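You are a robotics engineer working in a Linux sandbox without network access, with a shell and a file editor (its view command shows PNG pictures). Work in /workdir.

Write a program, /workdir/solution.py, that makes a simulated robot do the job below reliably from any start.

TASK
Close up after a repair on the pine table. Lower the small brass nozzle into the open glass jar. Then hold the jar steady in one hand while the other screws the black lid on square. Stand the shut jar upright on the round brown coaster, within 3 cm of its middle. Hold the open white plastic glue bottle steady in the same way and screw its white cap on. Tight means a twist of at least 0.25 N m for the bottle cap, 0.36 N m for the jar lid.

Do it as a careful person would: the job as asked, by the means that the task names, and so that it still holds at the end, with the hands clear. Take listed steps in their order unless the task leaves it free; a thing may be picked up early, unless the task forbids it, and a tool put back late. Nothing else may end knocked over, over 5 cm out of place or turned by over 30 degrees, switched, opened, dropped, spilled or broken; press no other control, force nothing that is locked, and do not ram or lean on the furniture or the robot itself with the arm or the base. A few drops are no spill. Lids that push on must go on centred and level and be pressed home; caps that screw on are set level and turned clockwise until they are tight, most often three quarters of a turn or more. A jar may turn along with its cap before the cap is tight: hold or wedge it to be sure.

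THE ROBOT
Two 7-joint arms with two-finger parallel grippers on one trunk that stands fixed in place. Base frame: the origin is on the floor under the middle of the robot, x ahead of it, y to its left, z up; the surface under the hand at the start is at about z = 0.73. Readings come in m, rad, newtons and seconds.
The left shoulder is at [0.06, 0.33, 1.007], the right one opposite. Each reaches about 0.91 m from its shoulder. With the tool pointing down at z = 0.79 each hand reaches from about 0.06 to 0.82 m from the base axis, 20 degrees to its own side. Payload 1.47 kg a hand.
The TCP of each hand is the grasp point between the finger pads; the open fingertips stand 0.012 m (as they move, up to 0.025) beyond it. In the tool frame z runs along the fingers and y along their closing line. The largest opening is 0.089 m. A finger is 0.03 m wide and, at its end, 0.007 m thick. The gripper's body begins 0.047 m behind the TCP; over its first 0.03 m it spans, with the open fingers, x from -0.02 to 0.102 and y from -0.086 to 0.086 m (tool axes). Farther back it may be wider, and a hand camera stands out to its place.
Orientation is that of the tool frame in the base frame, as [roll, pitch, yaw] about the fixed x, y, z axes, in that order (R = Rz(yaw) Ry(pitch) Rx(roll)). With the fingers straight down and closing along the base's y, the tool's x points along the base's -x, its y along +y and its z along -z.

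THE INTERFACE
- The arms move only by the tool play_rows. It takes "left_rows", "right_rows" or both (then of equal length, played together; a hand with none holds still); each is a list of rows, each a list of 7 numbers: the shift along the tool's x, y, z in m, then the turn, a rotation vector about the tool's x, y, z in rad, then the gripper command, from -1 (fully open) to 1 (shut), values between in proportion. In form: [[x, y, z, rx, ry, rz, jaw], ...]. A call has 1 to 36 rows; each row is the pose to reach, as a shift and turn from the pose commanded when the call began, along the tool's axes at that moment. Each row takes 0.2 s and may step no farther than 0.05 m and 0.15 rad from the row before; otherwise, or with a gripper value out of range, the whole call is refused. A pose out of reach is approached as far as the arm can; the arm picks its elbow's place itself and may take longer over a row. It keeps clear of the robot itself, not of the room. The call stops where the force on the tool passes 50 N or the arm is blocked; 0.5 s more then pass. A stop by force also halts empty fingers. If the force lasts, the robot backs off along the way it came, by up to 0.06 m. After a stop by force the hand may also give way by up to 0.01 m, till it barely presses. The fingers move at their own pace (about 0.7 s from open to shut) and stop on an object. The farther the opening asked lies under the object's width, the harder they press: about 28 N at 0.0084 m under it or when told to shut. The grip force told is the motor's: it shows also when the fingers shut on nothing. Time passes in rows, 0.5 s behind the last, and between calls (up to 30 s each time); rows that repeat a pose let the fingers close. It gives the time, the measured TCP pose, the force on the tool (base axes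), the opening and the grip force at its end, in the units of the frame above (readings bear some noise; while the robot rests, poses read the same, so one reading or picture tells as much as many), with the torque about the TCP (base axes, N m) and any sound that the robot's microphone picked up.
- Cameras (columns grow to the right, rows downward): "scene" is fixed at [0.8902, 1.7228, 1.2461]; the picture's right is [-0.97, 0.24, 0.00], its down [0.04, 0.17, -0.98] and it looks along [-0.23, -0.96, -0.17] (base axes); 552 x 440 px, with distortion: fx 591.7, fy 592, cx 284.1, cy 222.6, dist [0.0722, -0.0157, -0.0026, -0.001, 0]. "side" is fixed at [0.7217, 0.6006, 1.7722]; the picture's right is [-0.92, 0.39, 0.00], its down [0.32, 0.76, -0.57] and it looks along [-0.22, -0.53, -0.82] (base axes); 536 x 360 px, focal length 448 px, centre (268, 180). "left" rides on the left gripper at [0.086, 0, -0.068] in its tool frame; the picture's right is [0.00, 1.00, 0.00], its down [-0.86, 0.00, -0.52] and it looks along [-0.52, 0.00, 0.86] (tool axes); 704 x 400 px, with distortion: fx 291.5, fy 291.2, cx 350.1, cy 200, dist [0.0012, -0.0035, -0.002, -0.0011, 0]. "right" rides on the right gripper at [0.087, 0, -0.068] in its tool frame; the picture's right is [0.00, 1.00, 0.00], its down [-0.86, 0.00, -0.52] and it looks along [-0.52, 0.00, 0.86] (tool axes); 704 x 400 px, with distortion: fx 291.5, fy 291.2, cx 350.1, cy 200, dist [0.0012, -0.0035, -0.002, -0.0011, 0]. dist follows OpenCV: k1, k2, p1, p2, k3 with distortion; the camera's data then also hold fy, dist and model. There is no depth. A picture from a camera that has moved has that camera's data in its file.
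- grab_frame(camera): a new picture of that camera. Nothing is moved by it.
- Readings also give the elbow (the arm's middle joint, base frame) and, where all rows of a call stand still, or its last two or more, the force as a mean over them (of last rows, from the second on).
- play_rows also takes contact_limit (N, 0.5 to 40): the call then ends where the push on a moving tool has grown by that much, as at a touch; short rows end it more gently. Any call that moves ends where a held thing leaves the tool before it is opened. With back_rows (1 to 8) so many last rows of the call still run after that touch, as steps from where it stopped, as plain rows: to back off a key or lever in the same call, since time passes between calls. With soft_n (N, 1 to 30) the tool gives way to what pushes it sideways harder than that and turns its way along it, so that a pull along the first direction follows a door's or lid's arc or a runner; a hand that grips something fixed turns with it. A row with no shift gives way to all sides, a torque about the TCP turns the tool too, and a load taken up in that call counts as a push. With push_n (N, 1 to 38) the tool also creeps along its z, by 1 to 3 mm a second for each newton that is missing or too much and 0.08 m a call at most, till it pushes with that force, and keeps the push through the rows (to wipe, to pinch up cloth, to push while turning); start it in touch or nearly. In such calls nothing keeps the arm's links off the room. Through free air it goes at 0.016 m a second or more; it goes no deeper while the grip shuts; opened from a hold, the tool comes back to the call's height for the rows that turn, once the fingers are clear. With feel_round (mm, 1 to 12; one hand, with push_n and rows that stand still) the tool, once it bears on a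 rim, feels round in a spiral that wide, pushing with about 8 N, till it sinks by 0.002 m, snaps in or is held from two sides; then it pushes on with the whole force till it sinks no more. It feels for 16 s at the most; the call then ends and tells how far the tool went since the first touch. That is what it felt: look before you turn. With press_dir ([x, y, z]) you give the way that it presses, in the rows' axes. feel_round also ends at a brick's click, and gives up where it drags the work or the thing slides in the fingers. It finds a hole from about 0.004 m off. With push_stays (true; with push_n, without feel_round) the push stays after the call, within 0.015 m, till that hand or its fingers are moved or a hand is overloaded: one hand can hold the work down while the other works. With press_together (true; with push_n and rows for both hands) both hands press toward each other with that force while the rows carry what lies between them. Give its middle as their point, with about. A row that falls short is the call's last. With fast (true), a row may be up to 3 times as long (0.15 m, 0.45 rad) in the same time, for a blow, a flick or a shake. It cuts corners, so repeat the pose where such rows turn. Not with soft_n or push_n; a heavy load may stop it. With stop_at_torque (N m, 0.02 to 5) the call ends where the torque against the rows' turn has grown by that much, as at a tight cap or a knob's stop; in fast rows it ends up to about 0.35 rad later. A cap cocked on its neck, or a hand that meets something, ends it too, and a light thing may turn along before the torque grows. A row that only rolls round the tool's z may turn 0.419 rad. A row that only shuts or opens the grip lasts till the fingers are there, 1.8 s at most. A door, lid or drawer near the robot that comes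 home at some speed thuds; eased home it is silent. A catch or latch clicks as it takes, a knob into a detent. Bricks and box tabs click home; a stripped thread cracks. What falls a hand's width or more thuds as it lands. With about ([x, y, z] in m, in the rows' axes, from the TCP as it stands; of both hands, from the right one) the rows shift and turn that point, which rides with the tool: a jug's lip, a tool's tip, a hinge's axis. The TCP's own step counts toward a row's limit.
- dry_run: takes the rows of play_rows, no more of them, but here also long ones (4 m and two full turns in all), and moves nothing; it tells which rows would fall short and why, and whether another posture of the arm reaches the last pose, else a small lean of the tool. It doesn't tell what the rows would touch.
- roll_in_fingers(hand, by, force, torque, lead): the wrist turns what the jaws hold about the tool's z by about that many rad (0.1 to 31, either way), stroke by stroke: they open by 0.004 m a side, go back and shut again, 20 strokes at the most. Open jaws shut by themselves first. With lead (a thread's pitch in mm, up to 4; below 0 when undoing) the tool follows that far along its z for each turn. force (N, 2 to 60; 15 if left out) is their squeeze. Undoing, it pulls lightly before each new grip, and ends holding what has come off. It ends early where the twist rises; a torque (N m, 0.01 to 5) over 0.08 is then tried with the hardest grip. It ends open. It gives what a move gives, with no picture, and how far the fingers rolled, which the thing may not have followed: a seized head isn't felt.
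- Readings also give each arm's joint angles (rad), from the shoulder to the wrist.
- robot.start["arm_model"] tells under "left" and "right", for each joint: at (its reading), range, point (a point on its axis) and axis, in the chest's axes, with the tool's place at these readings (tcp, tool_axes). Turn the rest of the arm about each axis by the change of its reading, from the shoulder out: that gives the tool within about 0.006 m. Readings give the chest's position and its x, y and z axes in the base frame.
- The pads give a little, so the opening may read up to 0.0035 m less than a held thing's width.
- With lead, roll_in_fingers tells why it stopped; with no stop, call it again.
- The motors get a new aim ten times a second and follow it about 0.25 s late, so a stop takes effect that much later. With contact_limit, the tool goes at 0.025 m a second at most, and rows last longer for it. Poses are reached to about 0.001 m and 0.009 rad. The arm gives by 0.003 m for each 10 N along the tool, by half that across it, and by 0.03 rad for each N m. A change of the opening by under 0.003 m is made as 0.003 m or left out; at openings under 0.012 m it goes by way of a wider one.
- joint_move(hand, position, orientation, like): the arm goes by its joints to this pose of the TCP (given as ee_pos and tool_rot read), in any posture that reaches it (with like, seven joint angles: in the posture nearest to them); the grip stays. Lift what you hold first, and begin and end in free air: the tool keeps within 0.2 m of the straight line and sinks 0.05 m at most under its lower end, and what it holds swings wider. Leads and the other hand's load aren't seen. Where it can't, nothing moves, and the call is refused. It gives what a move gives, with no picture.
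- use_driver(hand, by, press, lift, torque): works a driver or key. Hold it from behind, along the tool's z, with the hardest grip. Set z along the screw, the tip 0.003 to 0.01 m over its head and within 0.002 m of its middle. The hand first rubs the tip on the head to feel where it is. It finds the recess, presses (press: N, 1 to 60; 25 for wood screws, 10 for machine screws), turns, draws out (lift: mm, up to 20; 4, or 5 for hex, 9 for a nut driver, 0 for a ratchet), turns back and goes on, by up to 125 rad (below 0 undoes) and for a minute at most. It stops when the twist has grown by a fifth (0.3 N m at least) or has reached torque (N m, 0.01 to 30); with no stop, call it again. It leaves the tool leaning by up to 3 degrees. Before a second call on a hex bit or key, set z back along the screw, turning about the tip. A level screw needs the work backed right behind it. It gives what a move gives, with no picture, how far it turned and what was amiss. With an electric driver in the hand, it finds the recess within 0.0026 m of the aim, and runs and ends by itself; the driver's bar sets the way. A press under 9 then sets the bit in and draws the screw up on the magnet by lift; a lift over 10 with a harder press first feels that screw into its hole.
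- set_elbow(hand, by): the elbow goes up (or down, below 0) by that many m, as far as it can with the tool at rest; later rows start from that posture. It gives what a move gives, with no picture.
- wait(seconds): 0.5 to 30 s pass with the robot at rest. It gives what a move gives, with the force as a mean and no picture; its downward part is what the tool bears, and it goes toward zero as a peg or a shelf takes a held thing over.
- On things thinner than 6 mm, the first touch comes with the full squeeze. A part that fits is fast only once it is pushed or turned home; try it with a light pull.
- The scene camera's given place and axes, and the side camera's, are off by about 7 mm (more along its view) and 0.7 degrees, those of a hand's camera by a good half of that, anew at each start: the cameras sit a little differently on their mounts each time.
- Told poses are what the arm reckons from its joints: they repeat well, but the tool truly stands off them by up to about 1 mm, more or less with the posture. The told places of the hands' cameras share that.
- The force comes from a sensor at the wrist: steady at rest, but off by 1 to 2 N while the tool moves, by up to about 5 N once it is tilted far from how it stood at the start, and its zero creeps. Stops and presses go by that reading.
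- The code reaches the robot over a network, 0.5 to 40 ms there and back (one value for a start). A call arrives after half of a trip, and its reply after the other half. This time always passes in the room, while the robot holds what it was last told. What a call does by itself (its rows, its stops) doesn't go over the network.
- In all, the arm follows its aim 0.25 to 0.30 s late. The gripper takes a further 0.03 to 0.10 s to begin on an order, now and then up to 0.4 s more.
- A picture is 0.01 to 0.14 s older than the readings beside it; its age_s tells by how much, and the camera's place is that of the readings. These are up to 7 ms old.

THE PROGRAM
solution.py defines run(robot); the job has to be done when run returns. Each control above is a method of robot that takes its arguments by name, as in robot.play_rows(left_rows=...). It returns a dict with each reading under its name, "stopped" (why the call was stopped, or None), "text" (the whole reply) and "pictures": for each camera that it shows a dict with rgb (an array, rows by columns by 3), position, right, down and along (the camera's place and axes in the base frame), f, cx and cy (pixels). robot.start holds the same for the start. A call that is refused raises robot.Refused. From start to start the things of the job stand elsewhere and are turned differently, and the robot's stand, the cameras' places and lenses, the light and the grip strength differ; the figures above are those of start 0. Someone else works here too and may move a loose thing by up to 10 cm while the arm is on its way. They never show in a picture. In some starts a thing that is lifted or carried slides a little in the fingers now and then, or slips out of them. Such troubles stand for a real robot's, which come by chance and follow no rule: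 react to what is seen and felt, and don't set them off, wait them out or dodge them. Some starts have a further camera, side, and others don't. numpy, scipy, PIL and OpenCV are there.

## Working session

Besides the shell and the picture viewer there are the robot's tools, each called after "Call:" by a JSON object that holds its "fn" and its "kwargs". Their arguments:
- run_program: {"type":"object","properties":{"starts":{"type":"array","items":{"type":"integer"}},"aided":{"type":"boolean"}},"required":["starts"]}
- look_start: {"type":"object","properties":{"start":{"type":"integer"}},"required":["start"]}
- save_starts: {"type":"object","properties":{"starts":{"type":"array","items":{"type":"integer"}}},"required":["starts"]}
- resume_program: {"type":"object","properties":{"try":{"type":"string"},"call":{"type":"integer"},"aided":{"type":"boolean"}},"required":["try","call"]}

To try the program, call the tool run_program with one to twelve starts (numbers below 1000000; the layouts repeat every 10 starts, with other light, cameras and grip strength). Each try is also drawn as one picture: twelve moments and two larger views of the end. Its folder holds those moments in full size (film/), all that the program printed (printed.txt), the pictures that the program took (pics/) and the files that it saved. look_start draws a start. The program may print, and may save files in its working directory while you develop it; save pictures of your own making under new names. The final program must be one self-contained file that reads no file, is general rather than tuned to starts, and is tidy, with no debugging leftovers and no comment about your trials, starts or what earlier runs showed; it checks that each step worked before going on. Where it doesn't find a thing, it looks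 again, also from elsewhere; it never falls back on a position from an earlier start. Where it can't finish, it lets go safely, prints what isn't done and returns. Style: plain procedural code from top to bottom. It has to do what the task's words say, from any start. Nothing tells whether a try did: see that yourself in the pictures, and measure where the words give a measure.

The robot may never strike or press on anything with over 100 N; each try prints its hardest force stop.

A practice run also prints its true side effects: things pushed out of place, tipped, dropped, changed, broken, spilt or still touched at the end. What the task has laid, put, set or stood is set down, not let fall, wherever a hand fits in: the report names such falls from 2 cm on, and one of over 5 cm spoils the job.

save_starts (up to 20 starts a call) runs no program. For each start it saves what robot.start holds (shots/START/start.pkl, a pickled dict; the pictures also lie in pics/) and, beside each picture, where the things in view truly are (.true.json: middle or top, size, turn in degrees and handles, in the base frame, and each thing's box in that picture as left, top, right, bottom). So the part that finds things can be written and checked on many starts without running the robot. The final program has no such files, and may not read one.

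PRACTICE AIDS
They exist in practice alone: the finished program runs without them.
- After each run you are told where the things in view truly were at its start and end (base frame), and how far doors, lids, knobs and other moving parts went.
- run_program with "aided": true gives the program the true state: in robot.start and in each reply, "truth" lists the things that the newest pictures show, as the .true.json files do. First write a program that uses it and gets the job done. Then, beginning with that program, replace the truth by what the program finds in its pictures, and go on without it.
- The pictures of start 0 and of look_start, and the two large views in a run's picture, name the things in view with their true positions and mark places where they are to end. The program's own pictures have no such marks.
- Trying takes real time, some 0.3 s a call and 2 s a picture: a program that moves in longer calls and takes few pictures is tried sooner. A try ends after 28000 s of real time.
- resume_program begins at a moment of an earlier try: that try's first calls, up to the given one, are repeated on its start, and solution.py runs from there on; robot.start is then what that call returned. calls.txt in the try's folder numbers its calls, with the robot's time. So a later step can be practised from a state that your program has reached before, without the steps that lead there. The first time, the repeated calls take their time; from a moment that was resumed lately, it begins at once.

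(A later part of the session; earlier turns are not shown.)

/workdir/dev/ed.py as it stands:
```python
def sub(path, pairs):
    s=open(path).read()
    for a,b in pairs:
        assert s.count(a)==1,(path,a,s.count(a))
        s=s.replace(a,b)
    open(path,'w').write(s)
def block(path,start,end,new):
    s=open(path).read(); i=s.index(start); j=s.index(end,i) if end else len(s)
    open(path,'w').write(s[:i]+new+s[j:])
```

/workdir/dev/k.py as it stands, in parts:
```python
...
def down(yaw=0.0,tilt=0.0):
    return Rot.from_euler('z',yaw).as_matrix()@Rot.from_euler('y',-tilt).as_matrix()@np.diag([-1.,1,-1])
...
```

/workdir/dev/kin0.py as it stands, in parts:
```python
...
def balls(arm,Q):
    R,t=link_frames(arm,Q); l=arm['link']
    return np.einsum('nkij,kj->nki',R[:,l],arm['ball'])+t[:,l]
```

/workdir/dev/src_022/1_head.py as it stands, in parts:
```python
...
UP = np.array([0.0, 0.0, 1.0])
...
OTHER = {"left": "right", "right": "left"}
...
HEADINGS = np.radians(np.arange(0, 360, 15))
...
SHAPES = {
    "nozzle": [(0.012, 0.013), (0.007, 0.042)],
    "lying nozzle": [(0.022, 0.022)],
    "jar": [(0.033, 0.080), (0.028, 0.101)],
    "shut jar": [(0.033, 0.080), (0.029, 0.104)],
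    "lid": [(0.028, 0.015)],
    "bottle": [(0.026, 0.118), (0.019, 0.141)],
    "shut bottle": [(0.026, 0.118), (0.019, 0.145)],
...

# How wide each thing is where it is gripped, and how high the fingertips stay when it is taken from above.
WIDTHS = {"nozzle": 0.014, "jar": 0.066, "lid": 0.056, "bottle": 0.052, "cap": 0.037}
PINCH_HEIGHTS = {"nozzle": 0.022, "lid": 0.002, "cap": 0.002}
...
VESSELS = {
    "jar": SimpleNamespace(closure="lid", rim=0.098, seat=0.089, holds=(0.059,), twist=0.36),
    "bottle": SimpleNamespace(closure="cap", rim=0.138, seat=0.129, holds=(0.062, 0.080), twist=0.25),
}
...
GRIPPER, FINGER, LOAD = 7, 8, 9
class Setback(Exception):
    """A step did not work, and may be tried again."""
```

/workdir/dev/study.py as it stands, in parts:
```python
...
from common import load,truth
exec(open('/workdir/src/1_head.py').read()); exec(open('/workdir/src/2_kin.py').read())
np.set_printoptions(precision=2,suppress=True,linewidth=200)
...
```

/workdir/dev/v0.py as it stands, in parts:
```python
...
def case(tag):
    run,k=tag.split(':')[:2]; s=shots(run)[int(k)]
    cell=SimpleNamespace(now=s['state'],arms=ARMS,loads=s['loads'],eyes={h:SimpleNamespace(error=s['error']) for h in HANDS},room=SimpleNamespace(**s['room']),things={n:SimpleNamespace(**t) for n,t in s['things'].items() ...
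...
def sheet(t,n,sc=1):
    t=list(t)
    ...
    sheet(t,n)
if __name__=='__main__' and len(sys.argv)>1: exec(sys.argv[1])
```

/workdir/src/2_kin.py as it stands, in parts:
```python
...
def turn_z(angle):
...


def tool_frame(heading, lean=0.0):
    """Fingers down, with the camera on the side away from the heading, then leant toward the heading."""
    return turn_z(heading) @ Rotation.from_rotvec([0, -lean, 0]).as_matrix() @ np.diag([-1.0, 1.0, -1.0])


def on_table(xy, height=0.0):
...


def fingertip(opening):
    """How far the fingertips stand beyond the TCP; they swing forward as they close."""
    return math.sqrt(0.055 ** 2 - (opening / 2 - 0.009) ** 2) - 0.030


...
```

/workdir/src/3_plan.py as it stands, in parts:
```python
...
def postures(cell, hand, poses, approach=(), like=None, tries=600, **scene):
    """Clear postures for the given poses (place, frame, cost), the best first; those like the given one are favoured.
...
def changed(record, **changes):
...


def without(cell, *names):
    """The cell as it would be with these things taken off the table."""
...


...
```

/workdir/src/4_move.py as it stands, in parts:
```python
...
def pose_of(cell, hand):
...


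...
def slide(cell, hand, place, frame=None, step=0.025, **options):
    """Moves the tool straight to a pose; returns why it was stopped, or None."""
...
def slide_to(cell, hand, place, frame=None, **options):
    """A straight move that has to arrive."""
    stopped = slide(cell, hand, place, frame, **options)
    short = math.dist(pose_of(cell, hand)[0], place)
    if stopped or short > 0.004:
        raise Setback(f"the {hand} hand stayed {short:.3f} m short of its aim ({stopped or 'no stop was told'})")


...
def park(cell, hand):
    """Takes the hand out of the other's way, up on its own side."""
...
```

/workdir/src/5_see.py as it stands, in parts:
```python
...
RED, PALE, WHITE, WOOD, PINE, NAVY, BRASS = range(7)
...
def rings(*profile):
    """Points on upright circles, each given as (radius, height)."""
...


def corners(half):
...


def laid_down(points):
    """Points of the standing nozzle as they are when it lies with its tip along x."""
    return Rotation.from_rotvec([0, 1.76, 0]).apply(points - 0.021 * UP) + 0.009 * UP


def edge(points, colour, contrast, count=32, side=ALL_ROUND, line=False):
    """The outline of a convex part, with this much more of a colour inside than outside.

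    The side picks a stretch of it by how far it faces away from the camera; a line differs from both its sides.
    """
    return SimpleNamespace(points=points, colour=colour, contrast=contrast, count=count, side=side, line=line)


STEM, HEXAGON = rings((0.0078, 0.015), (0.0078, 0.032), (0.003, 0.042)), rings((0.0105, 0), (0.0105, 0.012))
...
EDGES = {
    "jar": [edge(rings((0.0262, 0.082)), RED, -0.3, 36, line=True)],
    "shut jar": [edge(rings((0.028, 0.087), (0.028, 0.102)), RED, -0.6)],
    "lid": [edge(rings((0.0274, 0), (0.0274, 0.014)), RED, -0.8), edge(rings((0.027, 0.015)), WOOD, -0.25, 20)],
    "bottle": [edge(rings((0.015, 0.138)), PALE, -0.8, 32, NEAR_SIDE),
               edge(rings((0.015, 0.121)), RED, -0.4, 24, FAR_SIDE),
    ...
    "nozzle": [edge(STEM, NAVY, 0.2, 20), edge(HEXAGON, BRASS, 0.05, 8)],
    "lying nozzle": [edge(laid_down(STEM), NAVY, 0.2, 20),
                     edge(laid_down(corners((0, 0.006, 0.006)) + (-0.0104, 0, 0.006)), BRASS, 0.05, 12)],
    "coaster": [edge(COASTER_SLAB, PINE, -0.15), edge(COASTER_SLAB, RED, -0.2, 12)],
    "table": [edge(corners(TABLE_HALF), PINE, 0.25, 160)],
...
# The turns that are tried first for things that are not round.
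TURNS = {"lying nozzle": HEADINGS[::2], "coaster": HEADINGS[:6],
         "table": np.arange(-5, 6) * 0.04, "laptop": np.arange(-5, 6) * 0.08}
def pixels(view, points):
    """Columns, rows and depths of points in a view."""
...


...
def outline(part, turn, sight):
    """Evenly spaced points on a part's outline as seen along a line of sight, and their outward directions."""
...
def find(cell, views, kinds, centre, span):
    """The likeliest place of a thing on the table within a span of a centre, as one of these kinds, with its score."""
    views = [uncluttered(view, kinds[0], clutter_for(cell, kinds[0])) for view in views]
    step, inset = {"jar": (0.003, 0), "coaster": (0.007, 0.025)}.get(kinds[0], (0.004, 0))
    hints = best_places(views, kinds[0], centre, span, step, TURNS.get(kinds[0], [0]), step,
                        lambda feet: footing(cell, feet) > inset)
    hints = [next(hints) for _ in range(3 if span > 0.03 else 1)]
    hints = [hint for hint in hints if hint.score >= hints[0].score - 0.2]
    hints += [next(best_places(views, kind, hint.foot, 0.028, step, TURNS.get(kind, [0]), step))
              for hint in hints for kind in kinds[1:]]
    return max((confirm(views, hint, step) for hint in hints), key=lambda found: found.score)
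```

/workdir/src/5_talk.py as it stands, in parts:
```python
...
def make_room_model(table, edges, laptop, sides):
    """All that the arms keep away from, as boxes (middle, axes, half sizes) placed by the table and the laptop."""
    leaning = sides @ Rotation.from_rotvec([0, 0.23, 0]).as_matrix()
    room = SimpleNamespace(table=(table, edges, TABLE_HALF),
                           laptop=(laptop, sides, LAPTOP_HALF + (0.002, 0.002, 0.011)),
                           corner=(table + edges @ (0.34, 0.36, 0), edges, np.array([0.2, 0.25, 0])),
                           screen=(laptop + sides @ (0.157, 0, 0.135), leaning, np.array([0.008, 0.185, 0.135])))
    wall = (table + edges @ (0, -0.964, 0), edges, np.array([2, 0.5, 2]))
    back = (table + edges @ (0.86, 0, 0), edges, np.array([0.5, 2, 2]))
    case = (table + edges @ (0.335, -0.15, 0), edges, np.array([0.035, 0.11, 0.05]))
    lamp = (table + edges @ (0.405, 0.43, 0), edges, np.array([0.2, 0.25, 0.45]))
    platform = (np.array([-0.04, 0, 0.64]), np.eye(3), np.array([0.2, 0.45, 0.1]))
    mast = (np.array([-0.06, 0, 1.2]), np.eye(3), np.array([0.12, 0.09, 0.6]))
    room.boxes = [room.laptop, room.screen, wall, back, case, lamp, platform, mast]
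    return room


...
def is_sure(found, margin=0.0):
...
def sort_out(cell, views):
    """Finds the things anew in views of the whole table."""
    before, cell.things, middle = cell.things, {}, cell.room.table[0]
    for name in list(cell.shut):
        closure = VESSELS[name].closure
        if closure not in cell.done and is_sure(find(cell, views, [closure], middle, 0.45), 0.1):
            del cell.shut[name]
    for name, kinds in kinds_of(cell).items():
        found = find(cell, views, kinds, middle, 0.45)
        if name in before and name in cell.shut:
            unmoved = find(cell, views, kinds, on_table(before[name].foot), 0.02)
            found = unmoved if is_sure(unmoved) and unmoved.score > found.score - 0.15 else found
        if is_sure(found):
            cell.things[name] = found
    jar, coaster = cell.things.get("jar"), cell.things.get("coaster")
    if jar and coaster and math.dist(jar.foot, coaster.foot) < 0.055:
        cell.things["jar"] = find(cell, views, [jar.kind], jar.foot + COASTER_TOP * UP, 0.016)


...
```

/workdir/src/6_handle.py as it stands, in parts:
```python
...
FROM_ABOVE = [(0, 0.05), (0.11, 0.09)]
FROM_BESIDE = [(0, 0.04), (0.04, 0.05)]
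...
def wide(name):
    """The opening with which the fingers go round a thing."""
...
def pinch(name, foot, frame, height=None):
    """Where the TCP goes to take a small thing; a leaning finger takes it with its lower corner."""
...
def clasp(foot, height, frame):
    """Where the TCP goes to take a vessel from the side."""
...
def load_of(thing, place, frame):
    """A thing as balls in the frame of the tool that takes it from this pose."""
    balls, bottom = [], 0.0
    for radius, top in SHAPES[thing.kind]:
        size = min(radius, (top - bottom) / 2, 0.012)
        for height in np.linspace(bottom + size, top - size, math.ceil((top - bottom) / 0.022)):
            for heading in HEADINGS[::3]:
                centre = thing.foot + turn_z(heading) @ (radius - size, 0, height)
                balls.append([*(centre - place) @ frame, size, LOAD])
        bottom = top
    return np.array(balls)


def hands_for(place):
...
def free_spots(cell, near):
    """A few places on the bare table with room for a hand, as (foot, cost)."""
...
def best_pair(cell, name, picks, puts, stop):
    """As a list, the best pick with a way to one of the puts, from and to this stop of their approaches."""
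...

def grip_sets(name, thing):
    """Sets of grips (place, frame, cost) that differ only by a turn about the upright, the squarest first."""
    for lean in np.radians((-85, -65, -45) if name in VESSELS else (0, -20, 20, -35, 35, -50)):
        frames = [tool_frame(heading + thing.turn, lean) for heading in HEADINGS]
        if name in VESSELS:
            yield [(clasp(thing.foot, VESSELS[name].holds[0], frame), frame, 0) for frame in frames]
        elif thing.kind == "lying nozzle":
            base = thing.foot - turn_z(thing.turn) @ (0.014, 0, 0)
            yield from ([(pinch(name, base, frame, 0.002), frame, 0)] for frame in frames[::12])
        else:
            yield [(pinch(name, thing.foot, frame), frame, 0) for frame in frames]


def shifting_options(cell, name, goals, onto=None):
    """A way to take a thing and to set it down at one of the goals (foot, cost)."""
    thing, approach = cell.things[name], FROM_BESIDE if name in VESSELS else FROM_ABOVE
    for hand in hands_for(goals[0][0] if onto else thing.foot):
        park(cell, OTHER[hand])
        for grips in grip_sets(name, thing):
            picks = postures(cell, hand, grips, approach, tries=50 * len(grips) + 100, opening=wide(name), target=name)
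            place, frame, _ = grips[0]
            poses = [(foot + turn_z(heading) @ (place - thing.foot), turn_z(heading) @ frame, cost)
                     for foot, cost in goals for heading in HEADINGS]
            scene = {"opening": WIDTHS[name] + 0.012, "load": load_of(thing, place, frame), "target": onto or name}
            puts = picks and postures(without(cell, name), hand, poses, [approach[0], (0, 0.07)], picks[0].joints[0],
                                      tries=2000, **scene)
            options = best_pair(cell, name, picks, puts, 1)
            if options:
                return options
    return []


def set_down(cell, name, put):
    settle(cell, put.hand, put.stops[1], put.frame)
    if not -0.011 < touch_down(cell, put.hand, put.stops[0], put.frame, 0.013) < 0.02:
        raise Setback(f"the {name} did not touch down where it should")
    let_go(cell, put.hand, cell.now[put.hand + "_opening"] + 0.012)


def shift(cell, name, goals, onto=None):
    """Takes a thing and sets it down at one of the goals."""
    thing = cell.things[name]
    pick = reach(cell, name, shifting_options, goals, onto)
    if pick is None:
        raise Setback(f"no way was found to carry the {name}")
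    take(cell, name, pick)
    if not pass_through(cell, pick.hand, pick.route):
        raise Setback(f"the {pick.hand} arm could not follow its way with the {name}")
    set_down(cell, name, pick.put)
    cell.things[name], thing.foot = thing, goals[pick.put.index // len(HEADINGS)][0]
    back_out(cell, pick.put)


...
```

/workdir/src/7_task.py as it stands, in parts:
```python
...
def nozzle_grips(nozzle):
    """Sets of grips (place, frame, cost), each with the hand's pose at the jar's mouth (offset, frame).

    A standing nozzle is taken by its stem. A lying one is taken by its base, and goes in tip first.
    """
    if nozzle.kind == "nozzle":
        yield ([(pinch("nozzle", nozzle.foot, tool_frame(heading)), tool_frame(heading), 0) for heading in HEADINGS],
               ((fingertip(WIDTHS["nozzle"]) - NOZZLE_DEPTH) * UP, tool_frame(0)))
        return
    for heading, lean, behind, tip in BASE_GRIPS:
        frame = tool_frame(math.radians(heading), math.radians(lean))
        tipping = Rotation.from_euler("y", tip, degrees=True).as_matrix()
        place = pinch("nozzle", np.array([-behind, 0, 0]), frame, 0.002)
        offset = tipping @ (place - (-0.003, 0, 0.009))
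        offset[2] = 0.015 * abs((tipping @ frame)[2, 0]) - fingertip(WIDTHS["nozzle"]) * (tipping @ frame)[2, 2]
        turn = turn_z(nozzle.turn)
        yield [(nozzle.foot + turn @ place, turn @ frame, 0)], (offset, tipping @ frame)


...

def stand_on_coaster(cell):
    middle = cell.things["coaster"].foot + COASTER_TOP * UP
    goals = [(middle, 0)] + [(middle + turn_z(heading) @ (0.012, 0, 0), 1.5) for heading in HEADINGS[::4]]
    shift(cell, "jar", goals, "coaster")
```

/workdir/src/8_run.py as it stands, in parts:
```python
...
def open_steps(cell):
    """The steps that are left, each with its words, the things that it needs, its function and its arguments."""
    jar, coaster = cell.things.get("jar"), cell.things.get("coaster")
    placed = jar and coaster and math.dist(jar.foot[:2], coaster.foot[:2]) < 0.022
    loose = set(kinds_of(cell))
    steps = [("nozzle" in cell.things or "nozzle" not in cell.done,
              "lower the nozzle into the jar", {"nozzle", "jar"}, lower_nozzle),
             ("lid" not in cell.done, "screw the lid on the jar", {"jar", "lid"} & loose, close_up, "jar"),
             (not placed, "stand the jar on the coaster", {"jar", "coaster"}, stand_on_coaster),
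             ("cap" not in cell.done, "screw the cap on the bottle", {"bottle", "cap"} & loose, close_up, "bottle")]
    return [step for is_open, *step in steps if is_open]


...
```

```bash
cd /workdir; for r in 028_start100 028_start102 028_start105; do echo == $r; grep -B14 -A12 "Setback: the jar slipped" runs/$r/log.txt | cut -c1-220; done; grep -B8 -A3 "short of its aim" runs/028_start100/log.txt | cut -c1-220
```

```text
== 028_start100
[281]        jm left move 1.55 off 0.01 dt 4.9 p=[0.2998, 0.4503, 1.0396]
[281]  shifting_options jar  coaster -> 1 cpu 3.0
[281]  lift_clear right ->  cpu 0.0 p=[0.523, -0.2171, 1.0463] F=[0.0, 0.1, 0.1] Tz=0.02 o=0.088 
[286]        jm right move 1.02 off 0.04 dt 4.8 p=[0.3772, -0.0192, 0.9345]
[288]        jm right move 1.04 off 0.06 dt 1.9 p=[0.446, -0.0125, 0.8792]
[289]  look_at right jar ->  cpu 0.1 #24 shut jar [0.4446 0.0347] s0.77/1.0 err [-1.4 -2.3]
[294]  touch_down right -> 0.0004 cpu 0.0 p=[0.4448, 0.0268, 0.8301] F=[0.2, 0.5, -0.1] Tz=0.05 o=0.088 
[294]  look_at right jar ->  cpu 0.1 #25 shut jar [0.4447 0.0355] s0.75/0.9 err [-1.3 -1.5]
[297] reach jar shifting_options  coaster ->  cpu 3.2
[300]   touch_down right -> 0.0001 cpu 0.0 p=[0.4443, 0.0273, 0.7898] F=[0.4, 0.1, -0.3] Tz=0.07 o=0.088 
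[304]   squeeze right jar ->  cpu 0.0 p=[0.4448, 0.0274, 0.7899] F=[0.4, 0.7, -0.3] Tz=0.01 o=0.0653 
[304]  grasp jar ->  cpu 0.0 p=[0.4448, 0.0274, 0.7899] F=[0.4, 0.7, -0.3] Tz=0.01 o=0.0653 
[306] take jar ->  cpu 0.0 p=[0.4437, 0.0277, 0.8302] F=[-0.1, 0.4, -0.1] Tz=0.01 o=0.066 
[306]   JM SETBACK right to [0.4433, 0.0275, 0.8301] stopped (right hand): the held thing left the tool; the commanded pose is now the measured one from [0.899, 0.667, -0.599, 2.288, 2.035, 1.689, -2.749] to [0.893, 0.53
Setback: the jar slipped out of the right hand.
[306] lift_clear left ->  cpu 0.0 p=[0.3, 0.4504, 1.0401] F=[-0.2, 0.0, -0.1] Tz=0.01 o=0.0888 stopped (right hand): the held thing left the tool; the commanded pose
[308] let_go right -> 0.0676 cpu 0.0 p=[0.4433, 0.0274, 0.8301] F=[0.1, 0.3, -0.5] Tz=0.03 o=0.0676 
[312] lift_clear right ->  cpu 0.0 p=[0.4432, 0.0278, 0.92] F=[0.2, 0.1, -0.6] Tz=0.04 o=0.0676 
[313]  lift_clear right ->  cpu 0.0 p=[0.4431, 0.0278, 0.92] F=[0.2, 0.0, -0.6] Tz=0.04 o=0.0884 
[315]        jm right move 0.69 off 0.00 dt 2.2 p=[0.3392, 0.0452, 1.0873]
[318]        jm right move 0.72 off 0.00 dt 2.3 p=[0.4357, -0.1625, 1.0184]
[319]        jm right move 0.78 off 0.01 dt 1.6 p=[0.2999, -0.3795, 1.0401]
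[319]  lift_clear left ->  cpu 0.0 p=[0.3, 0.4504, 1.0401] F=[-0.3, 0.3, -0.2] Tz=0.0 o=0.0888 
[322]        jm left move 1.63 off 0.01 dt 2.7 p=[0.5219, 0.1842, 1.048]
      TRUE nozzle [0.453, 0.023, 0.755] -> [0.436, 0.047, 0.743] tilt 101
      TRUE jar [0.446, 0.037, 0.779] -> [0.439, 0.041, 0.779] tilt 0
      TRUE lid [0.446, 0.037, 0.824] -> [0.439, 0.041, 0.824] tilt 0
== 028_start102
[272]   lift_clear left ->  cpu 0.0 p=[0.3837, 0.1881, 1.0464] F=[0.0, -0.7, -0.2] Tz=-0.04 o=0.0884 
[275]        jm left move 1.13 off 0.02 dt 3.7 p=[0.2997, 0.4501, 1.0399]
[275]  shifting_options jar  coaster -> 1 cpu 0.8
[275]  lift_clear right ->  cpu 0.0 p=[0.4653, -0.2313, 1.0467] F=[-0.3, 0.2, -0.1] Tz=0.0 o=0.0881 
[279]        jm right move 1.61 off 0.00 dt 3.5 p=[0.403, -0.1854, 1.0354]
[284]        jm right move 3.80 off 0.03 dt 4.9 p=[0.3384, -0.0063, 0.8801]
[285]  look_at right jar ->  cpu 0.1 #24 shut jar [ 0.3492 -0.0519] s0.77/1.0 err [-1.8  1.1]
[290]  touch_down right -> -0.0006 cpu 0.0 p=[0.347, -0.044, 0.8291] F=[0.1, -0.2, -1.0] Tz=0.02 o=0.0881 
[290]  look_at right jar ->  cpu 0.1 #25 shut jar [ 0.3494 -0.0525] s0.76/1.0 err [-1.6  0.5]
[293] reach jar shifting_options  coaster ->  cpu 1.1
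[296]   touch_down right -> -0.0002 cpu 0.0 p=[0.3472, -0.0447, 0.7895] F=[0.0, -0.3, -1.1] Tz=0.03 o=0.0881 
[298]   squeeze right jar ->  cpu 0.0 p=[0.3475, -0.0446, 0.7896] F=[0.6, -0.4, -1.3] Tz=0.01 o=0.0651 
[298]  grasp jar ->  cpu 0.0 p=[0.3475, -0.0446, 0.7896] F=[0.6, -0.4, -1.3] Tz=0.01 o=0.0651 
[299] take jar -> !! cpu 0.0 p=[0.3473, -0.0451, 0.8305] F=[0.2, -0.7, 0.9] Tz=-0.01 o=0.0555 stopped in row 2 (right hand): the held thing left the tool; the comma
Setback: the jar slipped out of the right hand.
[299] lift_clear left ->  cpu 0.0 p=[0.3001, 0.4499, 1.0399] F=[0.1, -0.3, 0.0] Tz=-0.01 o=0.0884 stopped in row 2 (right hand): the held thing left the tool; the comma
[300] let_go right -> 0.0677 cpu 0.0 p=[0.3473, -0.0451, 0.8306] F=[0.3, -0.5, -1.2] Tz=-0.01 o=0.0677 
[305] lift_clear right ->  cpu 0.0 p=[0.3473, -0.0457, 0.9202] F=[0.2, -0.5, -1.4] Tz=0.0 o=0.0677 
[306]  lift_clear right ->  cpu 0.0 p=[0.3473, -0.0457, 0.9203] F=[0.2, -0.4, -1.6] Tz=-0.01 o=0.0888 
[309]        jm right move 2.02 off 0.00 dt 3.2 p=[0.3803, -0.3104, 1.0403]
[309]  lift_clear left ->  cpu 0.0 p=[0.3001, 0.4499, 1.0399] F=[0.0, -0.3, -0.3] Tz=0.0 o=0.0884 
[312]        jm left move 2.04 off 0.06 dt 3.1 p=[0.4697, 0.1878, 1.048]
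[312]  lift_clear right ->  cpu 0.0 p=[0.3803, -0.3102, 1.0403] F=[0.1, 0.3, -0.3] Tz=0.01 o=0.0888 
[315]        jm right move 0.56 off 0.02 dt 2.4 p=[0.5592, -0.033, 1.2039]
[317]        jm right move 0.58 off 0.03 dt 2.1 p=[0.684, -0.2808, 1.0472]
[317]  lift_clear right ->  cpu 0.0 p=[0.684, -0.2808, 1.0472] F=[0.5, 0.0, -0.3] Tz=-0.01 o=0.0888 
[320]        jm right move 1.38 off 0.02 dt 3.3 p=[0.5852, -0.2758, 1.0082]
== 028_start105
[286]   lift_clear left ->  cpu 0.0 p=[0.4201, 0.1836, 1.0476] F=[-0.2, -0.1, -0.2] Tz=-0.01 o=0.0889 
[292]        jm left move 1.79 off 0.01 dt 5.3 p=[0.2998, 0.4503, 1.04]
[292]  shifting_options jar  coaster -> 1 cpu 1.1
[292]  lift_clear right ->  cpu 0.0 p=[0.4184, -0.2166, 1.0478] F=[-0.1, -0.3, -0.4] Tz=-0.02 o=0.0884 
[300]        jm right move 5.56 off 0.04 dt 8.1 p=[0.3612, -0.0215, 0.8796]
[301]  look_at right jar ->  cpu 0.1 #24 shut jar [ 0.3742 -0.0668] s0.76/1.0 err [ 0.2 -0.8]
[306]  touch_down right -> 0.0001 cpu 0.0 p=[0.3725, -0.0598, 0.8298] F=[-3.1, -0.8, 0.6] Tz=0.51 o=0.088 
[306]  look_at right jar ->  cpu 0.1 #25 shut jar [ 0.3744 -0.0669] s0.73/0.9 err [ 0.4 -0.9]
[310] reach jar shifting_options  coaster ->  cpu 1.3
[313]   touch_down right -> -0.0009 cpu 0.0 p=[0.3721, -0.059, 0.7888] F=[-2.8, -0.5, 0.8] Tz=0.43 o=0.088 
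[317]   squeeze right jar ->  cpu 0.0 p=[0.3724, -0.0599, 0.7895] F=[-2.9, -0.4, 0.7] Tz=0.48 o=0.0636 
[317]  grasp jar ->  cpu 0.0 p=[0.3724, -0.0599, 0.7895] F=[-2.9, -0.4, 0.7] Tz=0.48 o=0.0636 
[318] take jar ->  cpu 0.0 p=[0.3725, -0.0593, 0.8303] F=[-3.4, -1.0, 0.3] Tz=0.55 o=0.0625 
[319]   JM SETBACK right to [0.3727, -0.0592, 0.8304] stopped (right hand): the held thing left the tool; the commanded pose is now the measured one from [1.161, 0.932, -0.009, 1.538, -0.754, 1.997, 2.693] to [1.13, 0.70
Setback: the jar slipped out of the right hand.
[319] lift_clear left ->  cpu 0.0 p=[0.2999, 0.4504, 1.04] F=[-0.3, 0.5, -0.2] Tz=0.01 o=0.0889 stopped (right hand): the held thing left the tool; the commanded pose
[320] let_go right -> 0.0121 cpu 0.0 p=[0.3727, -0.0592, 0.8303] F=[-3.2, -0.6, 0.5] Tz=0.49 o=0.0121 
[324] lift_clear right ->  cpu 0.0 p=[0.3726, -0.0595, 0.9197] F=[-3.3, -1.0, 0.3] Tz=0.53 o=0.0121 
[326]  lift_clear right ->  cpu 0.0 p=[0.3727, -0.0596, 0.9196] F=[-3.3, -0.8, 0.5] Tz=0.53 o=0.0889 
[328]        jm right move 0.99 off 0.00 dt 2.1 p=[0.4405, -0.1802, 1.0866]
[330]        jm right move 0.76 off 0.01 dt 1.6 p=[0.2997, -0.3103, 1.04]
[330]  lift_clear left ->  cpu 0.0 p=[0.2999, 0.4502, 1.0401] F=[0.3, -0.2, 0.3] Tz=0.01 o=0.0889 
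[333]        jm left move 1.80 off 0.06 dt 2.9 p=[0.4204, 0.1834, 1.0476]
      TRUE nozzle [0.389, -0.072, 0.755] -> [0.427, -0.14, 0.742] tilt 98
      TRUE jar [0.374, -0.066, 0.779] -> [0.425, -0.135, 0.762] tilt 91
      TRUE lid [0.374, -0.066, 0.824] -> [0.432, -0.18, 0.761] tilt 91
[333]  lift_clear right ->  cpu 0.0 p=[0.2998, -0.3101, 1.0405] F=[-0.2, 0.2, 0.1] Tz=0.0 o=0.0889 
[69]  look_at right jar ->  cpu 0.1 #11 jar [0.4466 0.0368] s0.77/1.0 err [-0.4  0.8]
[72]  touch_down right -> 0.0003 cpu 0.0 p=[0.4462, 0.0369, 0.8953] F=[0.2, -0.4, -0.6] Tz=0.01 o=0.0156 
      TRUE nozzle [0.448, 0.038, 0.903] -> [0.447, 0.038, 0.869] tilt 1
[72]  look_at right jar ->  cpu 0.1 #12 jar [0.4474 0.0369] s0.73/0.8 err [0.4 0.9]
[76] reach jar mouth_options right ->  cpu 0.6 p=[0.4476, 0.0366, 0.8954] F=[-0.1, -0.4, -0.5] Tz=0.0 o=0.0156 
[81] touch_down right -> 0.0042 cpu 0.0 p=[0.4475, 0.0373, 0.8512] F=[-0.1, -0.6, 1.2] Tz=0.0 o=0.0156 stopped in row 3 (right hand): the force on the tool changed by as muc
[82] let_go right -> 0.0208 cpu 0.0 p=[0.4481, 0.0366, 0.8531] F=[1.4, -1.1, 3.0] Tz=0.0 o=0.0208 
[85] back_out  -> !! cpu 0.0 p=[0.4452, 0.0374, 0.8916] F=[0.2, 0.0, -0.2] Tz=-0.01 o=0.0 
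Setback: the right hand stayed 0.004 m short of its aim (no stop was told).
[85] lift_clear left ->  cpu 0.0 p=[0.2996, 0.45, 1.0401] F=[0.0, 0.4, -0.2] Tz=0.01 o=0.0888 
[86] let_go right -> 0.012 cpu 0.0 p=[0.446, 0.0372, 0.8915] F=[0.3, -0.3, -0.1] Tz=0.0 o=0.012 
[86] lift_clear right ->  cpu 0.0 p=[0.446, 0.0372, 0.8915] F=[0.3, -0.3, -0.1] Tz=0.0 o=0.012 
```

```bash
cd /workdir/dev; cat > v15.py <<'E'
from v0 import *
def crops(tags,name,half=0.11,size=330,n=5,gamma=0.8,draw=None):
    t=[]
    for tag in tags:
        cell,v,s=case(tag); c=np.array(s['truth'][name]['centre']); u,w,z=pixels(v,c); H=size/2; sc=H/(291/z*half)
        lens=np.array([[v.focal[0],0,v.middle[0]],[0,v.focal[1],v.middle[1]],[0,0,1]]); rgb=cv2.undistort(s['pic']['rgb'],lens,np.array(s['pic']['dist'],float))[:,:,::-1].copy()
        rgb=((rgb/255.)**gamma*255).astype('u1')
        im=cv2.warpAffine(rgb,np.array([[sc,0,H-sc*u],[0,sc,H-sc*w]]),(size,size),flags=cv2.INTER_CUBIC); txt=tag
        if draw:
            f=draw(cell,v,s,c); txt+=f' {f.score:.2f} {((f.foot-c)[:2]*1000).round(0)} {math.degrees(f.turn):.0f}'
            for part in EDGES[f.kind]:
                p,_=outline(part,f.turn,f.foot+part.points.mean(0)-v.place)
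                for a,b,d in zip(*pixels(v,f.foot+p)): cv2.circle(im,(int(round(H+sc*(a-u))),int(round(H+sc*(b-w)))),1,(0,255,0),-1)
        cv2.putText(im,txt,(4,14),0,.42,(0,255,255),1); t.append(im)
    sheet(t,n)
if __name__=='__main__': exec(sys.argv[1])
E
python v15.py "S=shots('028s105'); print(len(S)); print(S[30]['truth']['jar'],S[30]['truth']['lid']); crops(['028s105:%d'%k for k in range(26,len(S)) if 'jar' in S[k]['seen']][:10],'jar')"; grep -n -B12 -A3 "tilt 90" ../runs/014_start5/log.txt | cut -c1-200 | head -40; grep -n -B6 -A14 "lid slipped" ../runs/014_start7/log.txt | cut -c1-200
```

```text
133
{'name': 'jar of fittings', 'centre': [0.425, -0.135, 0.762], 'size': [0.066, 0.066, 0.098], 'yaw': 8.0, 'tilt': 91, 'foot_top_z': [0.715, 0.809]} {'name': 'jar lid', 'centre': [0.432, -0.18, 0.761], 'size': [0.056, 0.056, 0.015], 'yaw': 11.0, 'tilt': 91, 'foot_top_z': [0.724, 0.799]}
200-   JM FAIL left from [1.306, -0.906, -0.951, 2.48, 1.656, -0.51, 0.354] to [1.018, -1.013, -0.818, 2.437, 0.521, 0.608, 0.317] got [1.306, -0.906, -0.951, 2.48, 1.656, -0.51, 0.354] other [0.967, 
201-   JM FAIL left from [1.306, -0.906, -0.951, 2.48, 1.656, -0.51, 0.354] to [0.938, -0.961, -0.792, 2.445, 0.564, 0.564, 0.651] got [1.306, -0.906, -0.951, 2.48, 1.656, -0.51, 0.354] other [0.967, 
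202-   JM FAIL left from [1.306, -0.906, -0.951, 2.48, 1.656, -0.51, 0.354] to [0.944, -0.965, -0.794, 2.444, 0.561, 0.567, -0.13] got [1.306, -0.906, -0.951, 2.48, 1.656, -0.51, 0.354] other [0.967, 
203-[460] reach bottle turn_options left -> !! cpu 2.8 p=[0.5267, 0.3318, 1.031] F=[0.8, 0.3, 1.1] Tz=-0.06 o=0.0367 
204-Setback: no clear way was found for the left arm.
205-[460] put_aside left -> !! cpu 0.2 p=[0.5267, 0.3318, 1.031] F=[0.8, 0.3, 1.1] Tz=-0.06 o=0.0367 
206-Setback: no clear posture was found.
207-[474] touch_down left -> 0.0199 cpu 0.0 p=[0.528, 0.3316, 0.7699] F=[0.0, 0.4, 3.2] Tz=0.0 o=0.0367 stopped in row 3 (left hand): the force on the tool changed by as much
208-[475] let_go left -> 0.0486 cpu 0.0 p=[0.528, 0.3317, 0.7703] F=[2.0, 0.2, 3.6] Tz=-0.11 o=0.0486 
209-[483] let_go right -> 0.0619 cpu 0.0 p=[0.3951, 0.228, 0.8109] F=[0.0, 0.7, 0.2] Tz=0.01 o=0.0619 
210-[494]        jm left move 1.73 off 0.01 dt 2.8 p=[0.5013, 0.1645, 1.1194]
211-[496]        jm left move 1.73 off 0.01 dt 2.7 p=[0.3313, 0.1803, 1.0476]
212:      TRUE cap [0.29, 0.349, 0.738] -> [0.548, 0.344, 0.748] tilt 90
213-[499]        jm right move 0.43 off 0.07 dt 2.4 p=[0.5225, 0.0697, 1.0655]
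214-[502]        jm right move 1.12 off 0.05 dt 2.8 p=[0.5769, -0.1148, 1.0005]
215-[504]        jm right move 1.12 off 0.04 dt 2.0 p=[0.6315, -0.2864, 1.0468]
96-[278] reach lid shifting_options ->  cpu 6.7
97-[282]   touch_down right -> -0.0001 cpu 0.0 p=[0.3894, 0.0809, 0.7535] F=[0.0, 0.0, 0.4] Tz=0.01 o=0.0776 
98-[285]   squeeze right lid ->  cpu 0.0 p=[0.3887, 0.0815, 0.7537] F=[-0.1, -0.1, 0.1] Tz=0.0 o=0.056 
99-[285]  grasp lid ->  cpu 0.0 p=[0.3887, 0.0815, 0.7537] F=[-0.1, -0.1, 0.1] Tz=0.0 o=0.056 
100-[286] take lid ->  cpu 0.0 p=[0.3894, 0.0805, 0.8037] F=[-0.4, -0.1, -0.2] Tz=-0.01 o=0.0556 
101-[287]   JM SETBACK right to [0.3896, 0.0805, 0.8037] stopped (right hand): the held thing left the tool; the commanded pose is now the measured one
102:Setback: the lid slipped out of the right hand.
103-[288] let_go right -> 0.012 cpu 0.0 p=[0.3896, 0.0805, 0.8037] F=[-0.2, -0.2, 0.0] Tz=-0.01 o=0.012 
104-[299]        jm left move 1.98 off 0.17 dt 3.7 p=[0.5231, 0.2084, 1.2028] from [0.194, -0.84, -0.442, 2.435, -0.326, 1.501, 2.265] to [-0.011, 0.103, 0.645, 1.375, -0.682, 1.812, 0.289] got [0.136
105-[302]        jm left move 1.97 off 0.15 dt 3.2 p=[0.6547, 0.2374, 1.1203] from [0.136, 0.091, 0.476, 1.379, -0.661, 1.798, 0.278] to [-0.215, 1.046, 1.731, 0.315, -1.038, 2.122, -1.687] got [-0.21
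106-[304]        jm left move 0.66 off 0.10 dt 1.5 p=[0.5178, 0.1838, 1.0475]
107-[306]        jm right move 0.35 off 0.10 dt 2.3 p=[0.5363, -0.1262, 1.0104] from [0.597, 0.241, 0.323, 1.892, -0.087, 1.021, -0.883] to [0.414, -0.045, -0.029, 2.044, 0.059, 0.894, -0.538] got [0.
108-[308]        jm right move 0.60 off 0.04 dt 1.7 p=[0.7332, -0.2845, 1.0473]
109-[311]        jm right move 1.35 off 0.02 dt 3.4 p=[0.6349, -0.2746, 1.0129]
110-[313]        jm right move 1.35 off 0.07 dt 2.3 p=[0.5133, -0.2356, 1.0464]
111-[313]  sort_out  ->  cpu 4.5 #28 lid [0.3876 0.0803] s0.84/1.8 err [ 0.6 -0.7]; bottle [0.4833 0.2782] s0.79/1.2 err [0.3 0.2]; jar [ 0.4181 -0.2271] s0.82/1.4 err [0.1 0.9]; coaster MISSING; cap 
112-[320]        jm left move 1.18 off 0.01 dt 7.0 p=[0.4922, 0.0185, 0.9146]
113-[323]        jm left move 1.19 off 0.13 dt 2.9 p=[0.6299, 0.2623, 1.048] from [0.03, 0.649, 0.92, 1.522, -0.625, 1.539, -0.915] to [0.408, -0.042, -0.273, 2.065, -0.144, 0.585, 0.231] got [0.283, 
114-[323]  sort_out  ->  cpu 5.7 #29 lid [0.3876 0.0803] s0.85/2.2 err [ 0.6 -0.7]; bottle [0.4826 0.2781] s0.85/2.1 err [-0.4  0.1]; jar [ 0.4181 -0.2271] s0.82/1.4 err [0.1 0.9]; coaster MISSING; ca
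115-[336]        jm right move 4.91 off 0.03 dt 12.3 p=[0.5304, -0.1145, 1.0455]
116-[336]  sort_out  ->  cpu 7.2 #30 lid [0.3876 0.0801] s0.88/3.0 err [ 0.6 -0.9]; bottle [0.4826 0.2781] s0.86/2.2 err [-0.4  0.1]; jar [ 0.418  -0.2268] s0.88/2.4 err [0.  1.2]; coaster MISSING; ca
```

View /workdir/dev/a.png

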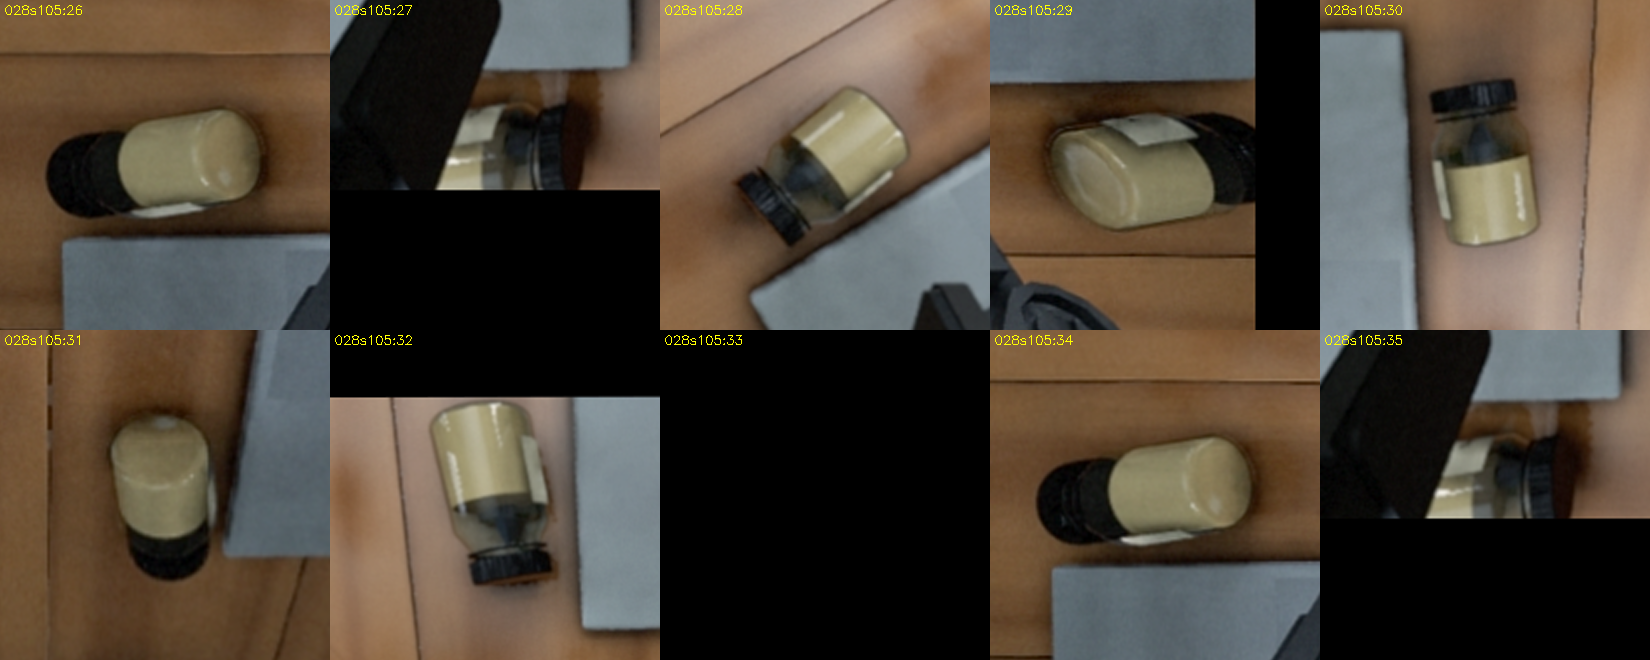

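```bash
cd /workdir; cp -r src dev/src_028; python - <<'E'
import sys,re; sys.path.insert(0,'dev')
from ed import *
sub('src/1_head.py',[('''    "lid": [(0.028, 0.015)],
''','''    "lying jar": [(0.062, 0.066)],
    "lid": [(0.028, 0.015)],
'''),
('''
# How wide each thing''','''# For things that have fallen over: what they are upright, how far they are tipped, and how high their middle is
# when they stand and when they lie.
LYING = {"lying nozzle": ("nozzle", 1.76, 0.021, 0.009), "lying jar": ("shut jar", 1.58, 0.049, 0.032)}

# How wide each thing''')])
sub('src/2_kin.py',[('''def tool_frame(heading, lean=0.0):''','''def turn_y(angle):
    return Rotation.from_rotvec([0, angle, 0]).as_matrix()


def tool_frame(heading, lean=0.0):'''),
('Rotation.from_rotvec([0, -lean, 0]).as_matrix()','turn_y(-lean)'),
('''def fingertip(opening):''','''def laid_down(kind, points):
    """Points of an upright thing as they are when it lies with its top along x."""
    _, tipped, standing, lying = LYING[kind]
    return (points - standing * UP) @ turn_y(tipped).T + lying * UP


def fingertip(opening):''')])
block('src/5_see.py','def laid_down','def edge(','')
sub('src/5_see.py',[
('''    "lying nozzle": [edge(laid_down(STEM), NAVY, 0.2, 20),
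                     edge(laid_down(corners((0, 0.006, 0.006)) + (-0.0104, 0, 0.006)), BRASS, 0.05, 12)],
''','''    "lying nozzle": [edge(laid_down("lying nozzle", STEM), NAVY, 0.2, 20),
                     edge(laid_down("lying nozzle", corners((0, 0.006, 0.006)) + (-0.0104, 0, 0.006)), BRASS, 0.05, 12)],
    "lying jar": [edge(laid_down("lying jar", rings((0.031, 0.004), (0.031, 0.055))), BRASS, 0.05),
                  edge(laid_down("lying jar", rings((0.028, 0.087), (0.028, 0.102))), RED, -0.6, 24)],
'''),
('''TURNS = {"lying nozzle": HEADINGS[::2], "coaster"''','''TURNS = {"lying nozzle": HEADINGS[::2], "lying jar": HEADINGS, "coaster"'''),
('''{"jar": (0.003, 0), "coaster": (0.007, 0.025)}''','''{"jar": (0.003, 0), "lying jar": (0.007, 0), "coaster": (0.007, 0.025)}''')])
sub('src/5_talk.py',[('''    leaning = sides @ Rotation.from_rotvec([0, 0.23, 0]).as_matrix()
''',''),('''0.135), leaning, np.array([0.008, 0.185, 0.135])))''','''0.135), sides @ turn_y(0.23),
                                   np.array([0.008, 0.185, 0.135])))'''),
('''        if is_sure(found):
            cell.things[name] = found
''','''        if found.kind == "shut jar" and not is_sure(found, 0.15):
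            lying = find(cell, views, ["lying jar"], middle, 0.45)
            found = lying if lying.score > found.score else found
        if is_sure(found):
            cell.things[name] = found
''')])
sub('src/4_move.py',[('''    stopped = slide(cell, hand, place, frame, **options)
    short = math.dist(pose_of(cell, hand)[0], place)
    if stopped or short > 0.004:
        raise Setback(f"the {hand} hand stayed {short:.3f} m short of its aim ({stopped or 'no stop was told'})")
''','''    for _ in range(2):
        stopped = slide(cell, hand, place, frame, **options)
        short = math.dist(pose_of(cell, hand)[0], place)
        if stopped:
            break
        if short < 0.004:
            return
    raise Setback(f"the {hand} hand stayed {short:.3f} m short of its aim ({stopped or 'no stop was told'})")
''')])
sub('src/6_handle.py',[
('''    balls, bottom = [], 0.0
    for radius, top in SHAPES[thing.kind]:''','''    balls, bottom, lying = [], 0.0, LYING.get(thing.kind)
    for radius, top in SHAPES[lying[0] if lying else thing.kind]:'''),
('''                centre = thing.foot + turn_z(heading) @ (radius - size, 0, height)
                balls.append([*(centre - place) @ frame, size, LOAD])
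''','''                centre = turn_z(heading) @ (radius - size, 0, height)
                centre = turn_z(thing.turn) @ laid_down(thing.kind, centre) if lying else centre
                balls.append([*(thing.foot + centre - place) @ frame, size, LOAD])
''')])
block('src/6_handle.py','def grip_sets','def set_down','''def grip_sets(name, thing):
    """Sets of grips (place, frame, cost), the squarest first, each with the hand's pose (offset, frame) at setting down.

    A lying jar is set down upright, and all else the same way up as it was taken.
    """
    turn = turn_z(thing.turn)
    for lean in np.radians((-85, -65, -45) if name in VESSELS else (0, -20, 20, -35, 35, -50)):
        frames = [tool_frame(heading, lean) for heading in HEADINGS]
        if thing.kind == "lying nozzle":
            for frame in frames[::12]:
                offset = pinch(name, np.array([-0.014, 0, 0]), frame, 0.002)
                yield [(thing.foot + turn @ offset, turn @ frame, 0)], (offset, frame)
            continue
        offsets = [clasp(0, VESSELS[name].holds[0], frame) if name in VESSELS else pinch(name, 0, frame) for frame in frames]
        if thing.kind == "lying jar":
            grips = [(thing.foot + turn @ laid_down(thing.kind, offsets[k]), turn @ turn_y(LYING[thing.kind][1]) @ frames[k],
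                      abs(k - 12)) for k in (11, 12, 13)]
        else:
            grips = [(thing.foot + offset, frame, 0) for offset, frame in zip(offsets, frames)]
        yield grips, (offsets[0], frames[0])


def shifting_options(cell, name, goals, onto=None):
    """A way to take a thing and to set it down at one of the goals (foot, cost)."""
    thing = cell.things[name]
    approach = FROM_BESIDE if name in VESSELS and thing.kind not in LYING else FROM_ABOVE
    for hand in hands_for(goals[0][0] if onto else thing.foot):
        park(cell, OTHER[hand])
        for grips, (offset, frame) in grip_sets(name, thing):
            picks = postures(cell, hand, grips, approach, tries=50 * len(grips) + 100, opening=wide(name), target=name)
            poses = [(foot + turn_z(heading) @ offset, turn_z(heading) @ frame, cost)
                     for foot, cost in goals for heading in HEADINGS]
            scene = {"opening": WIDTHS[name] + 0.012, "load": load_of(thing, *grips[0][:2]), "target": onto or name}
            puts = picks and postures(without(cell, name), hand, poses, [approach[0], (0, 0.07)], picks[0].joints[0],
                                      tries=2000, **scene)
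            options = best_pair(cell, name, picks, puts, 1)
            if options:
                return options
    return []


''')
sub('src/6_handle.py',[('''    cell.things[name], thing.foot = thing, goals[pick.put.index // len(HEADINGS)][0]
''','''    cell.things[name] = changed(thing, foot=goals[pick.put.index // len(HEADINGS)][0],
                                kind=thing.kind.replace("lying jar", "shut jar"))
''')])
sub('src/7_task.py',[('''        frame = tool_frame(math.radians(heading), math.radians(lean))
        tipping = Rotation.from_euler("y", tip, degrees=True).as_matrix()''','''        frame, tipping = tool_frame(math.radians(heading), math.radians(lean)), turn_y(math.radians(tip))'''),
('''def stand_on_coaster(cell):
    middle''','''def stand_up(cell):
    """Stands a jar that has fallen over on a free spot."""
    foot = cell.things["jar"].foot
    goals = [goal for near in (foot, on_table((0.42, 0.0))) for goal in free_spots(without(cell, "jar"), near)]
    shift(cell, "jar", goals)


def stand_on_coaster(cell):
    middle''')])
sub('src/8_run.py',[('''             (not placed, "stand the jar on''','''             (jar and jar.kind in LYING, "stand the fallen jar up", {"jar"}, stand_up),
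             (not placed, "stand the jar on''')])
E
./build.sh log; cd dev; python v15.py "
def d(cell,v,s,c):
    cell.things.pop('jar',None); return find(cell,[v],['lying jar'],on_table(c),0.03)
crops(['028s105:%d'%k for k in (26,27,28,29,30,31,32,36,38,40)],'jar',draw=d)"
```

```text
(no output)
```

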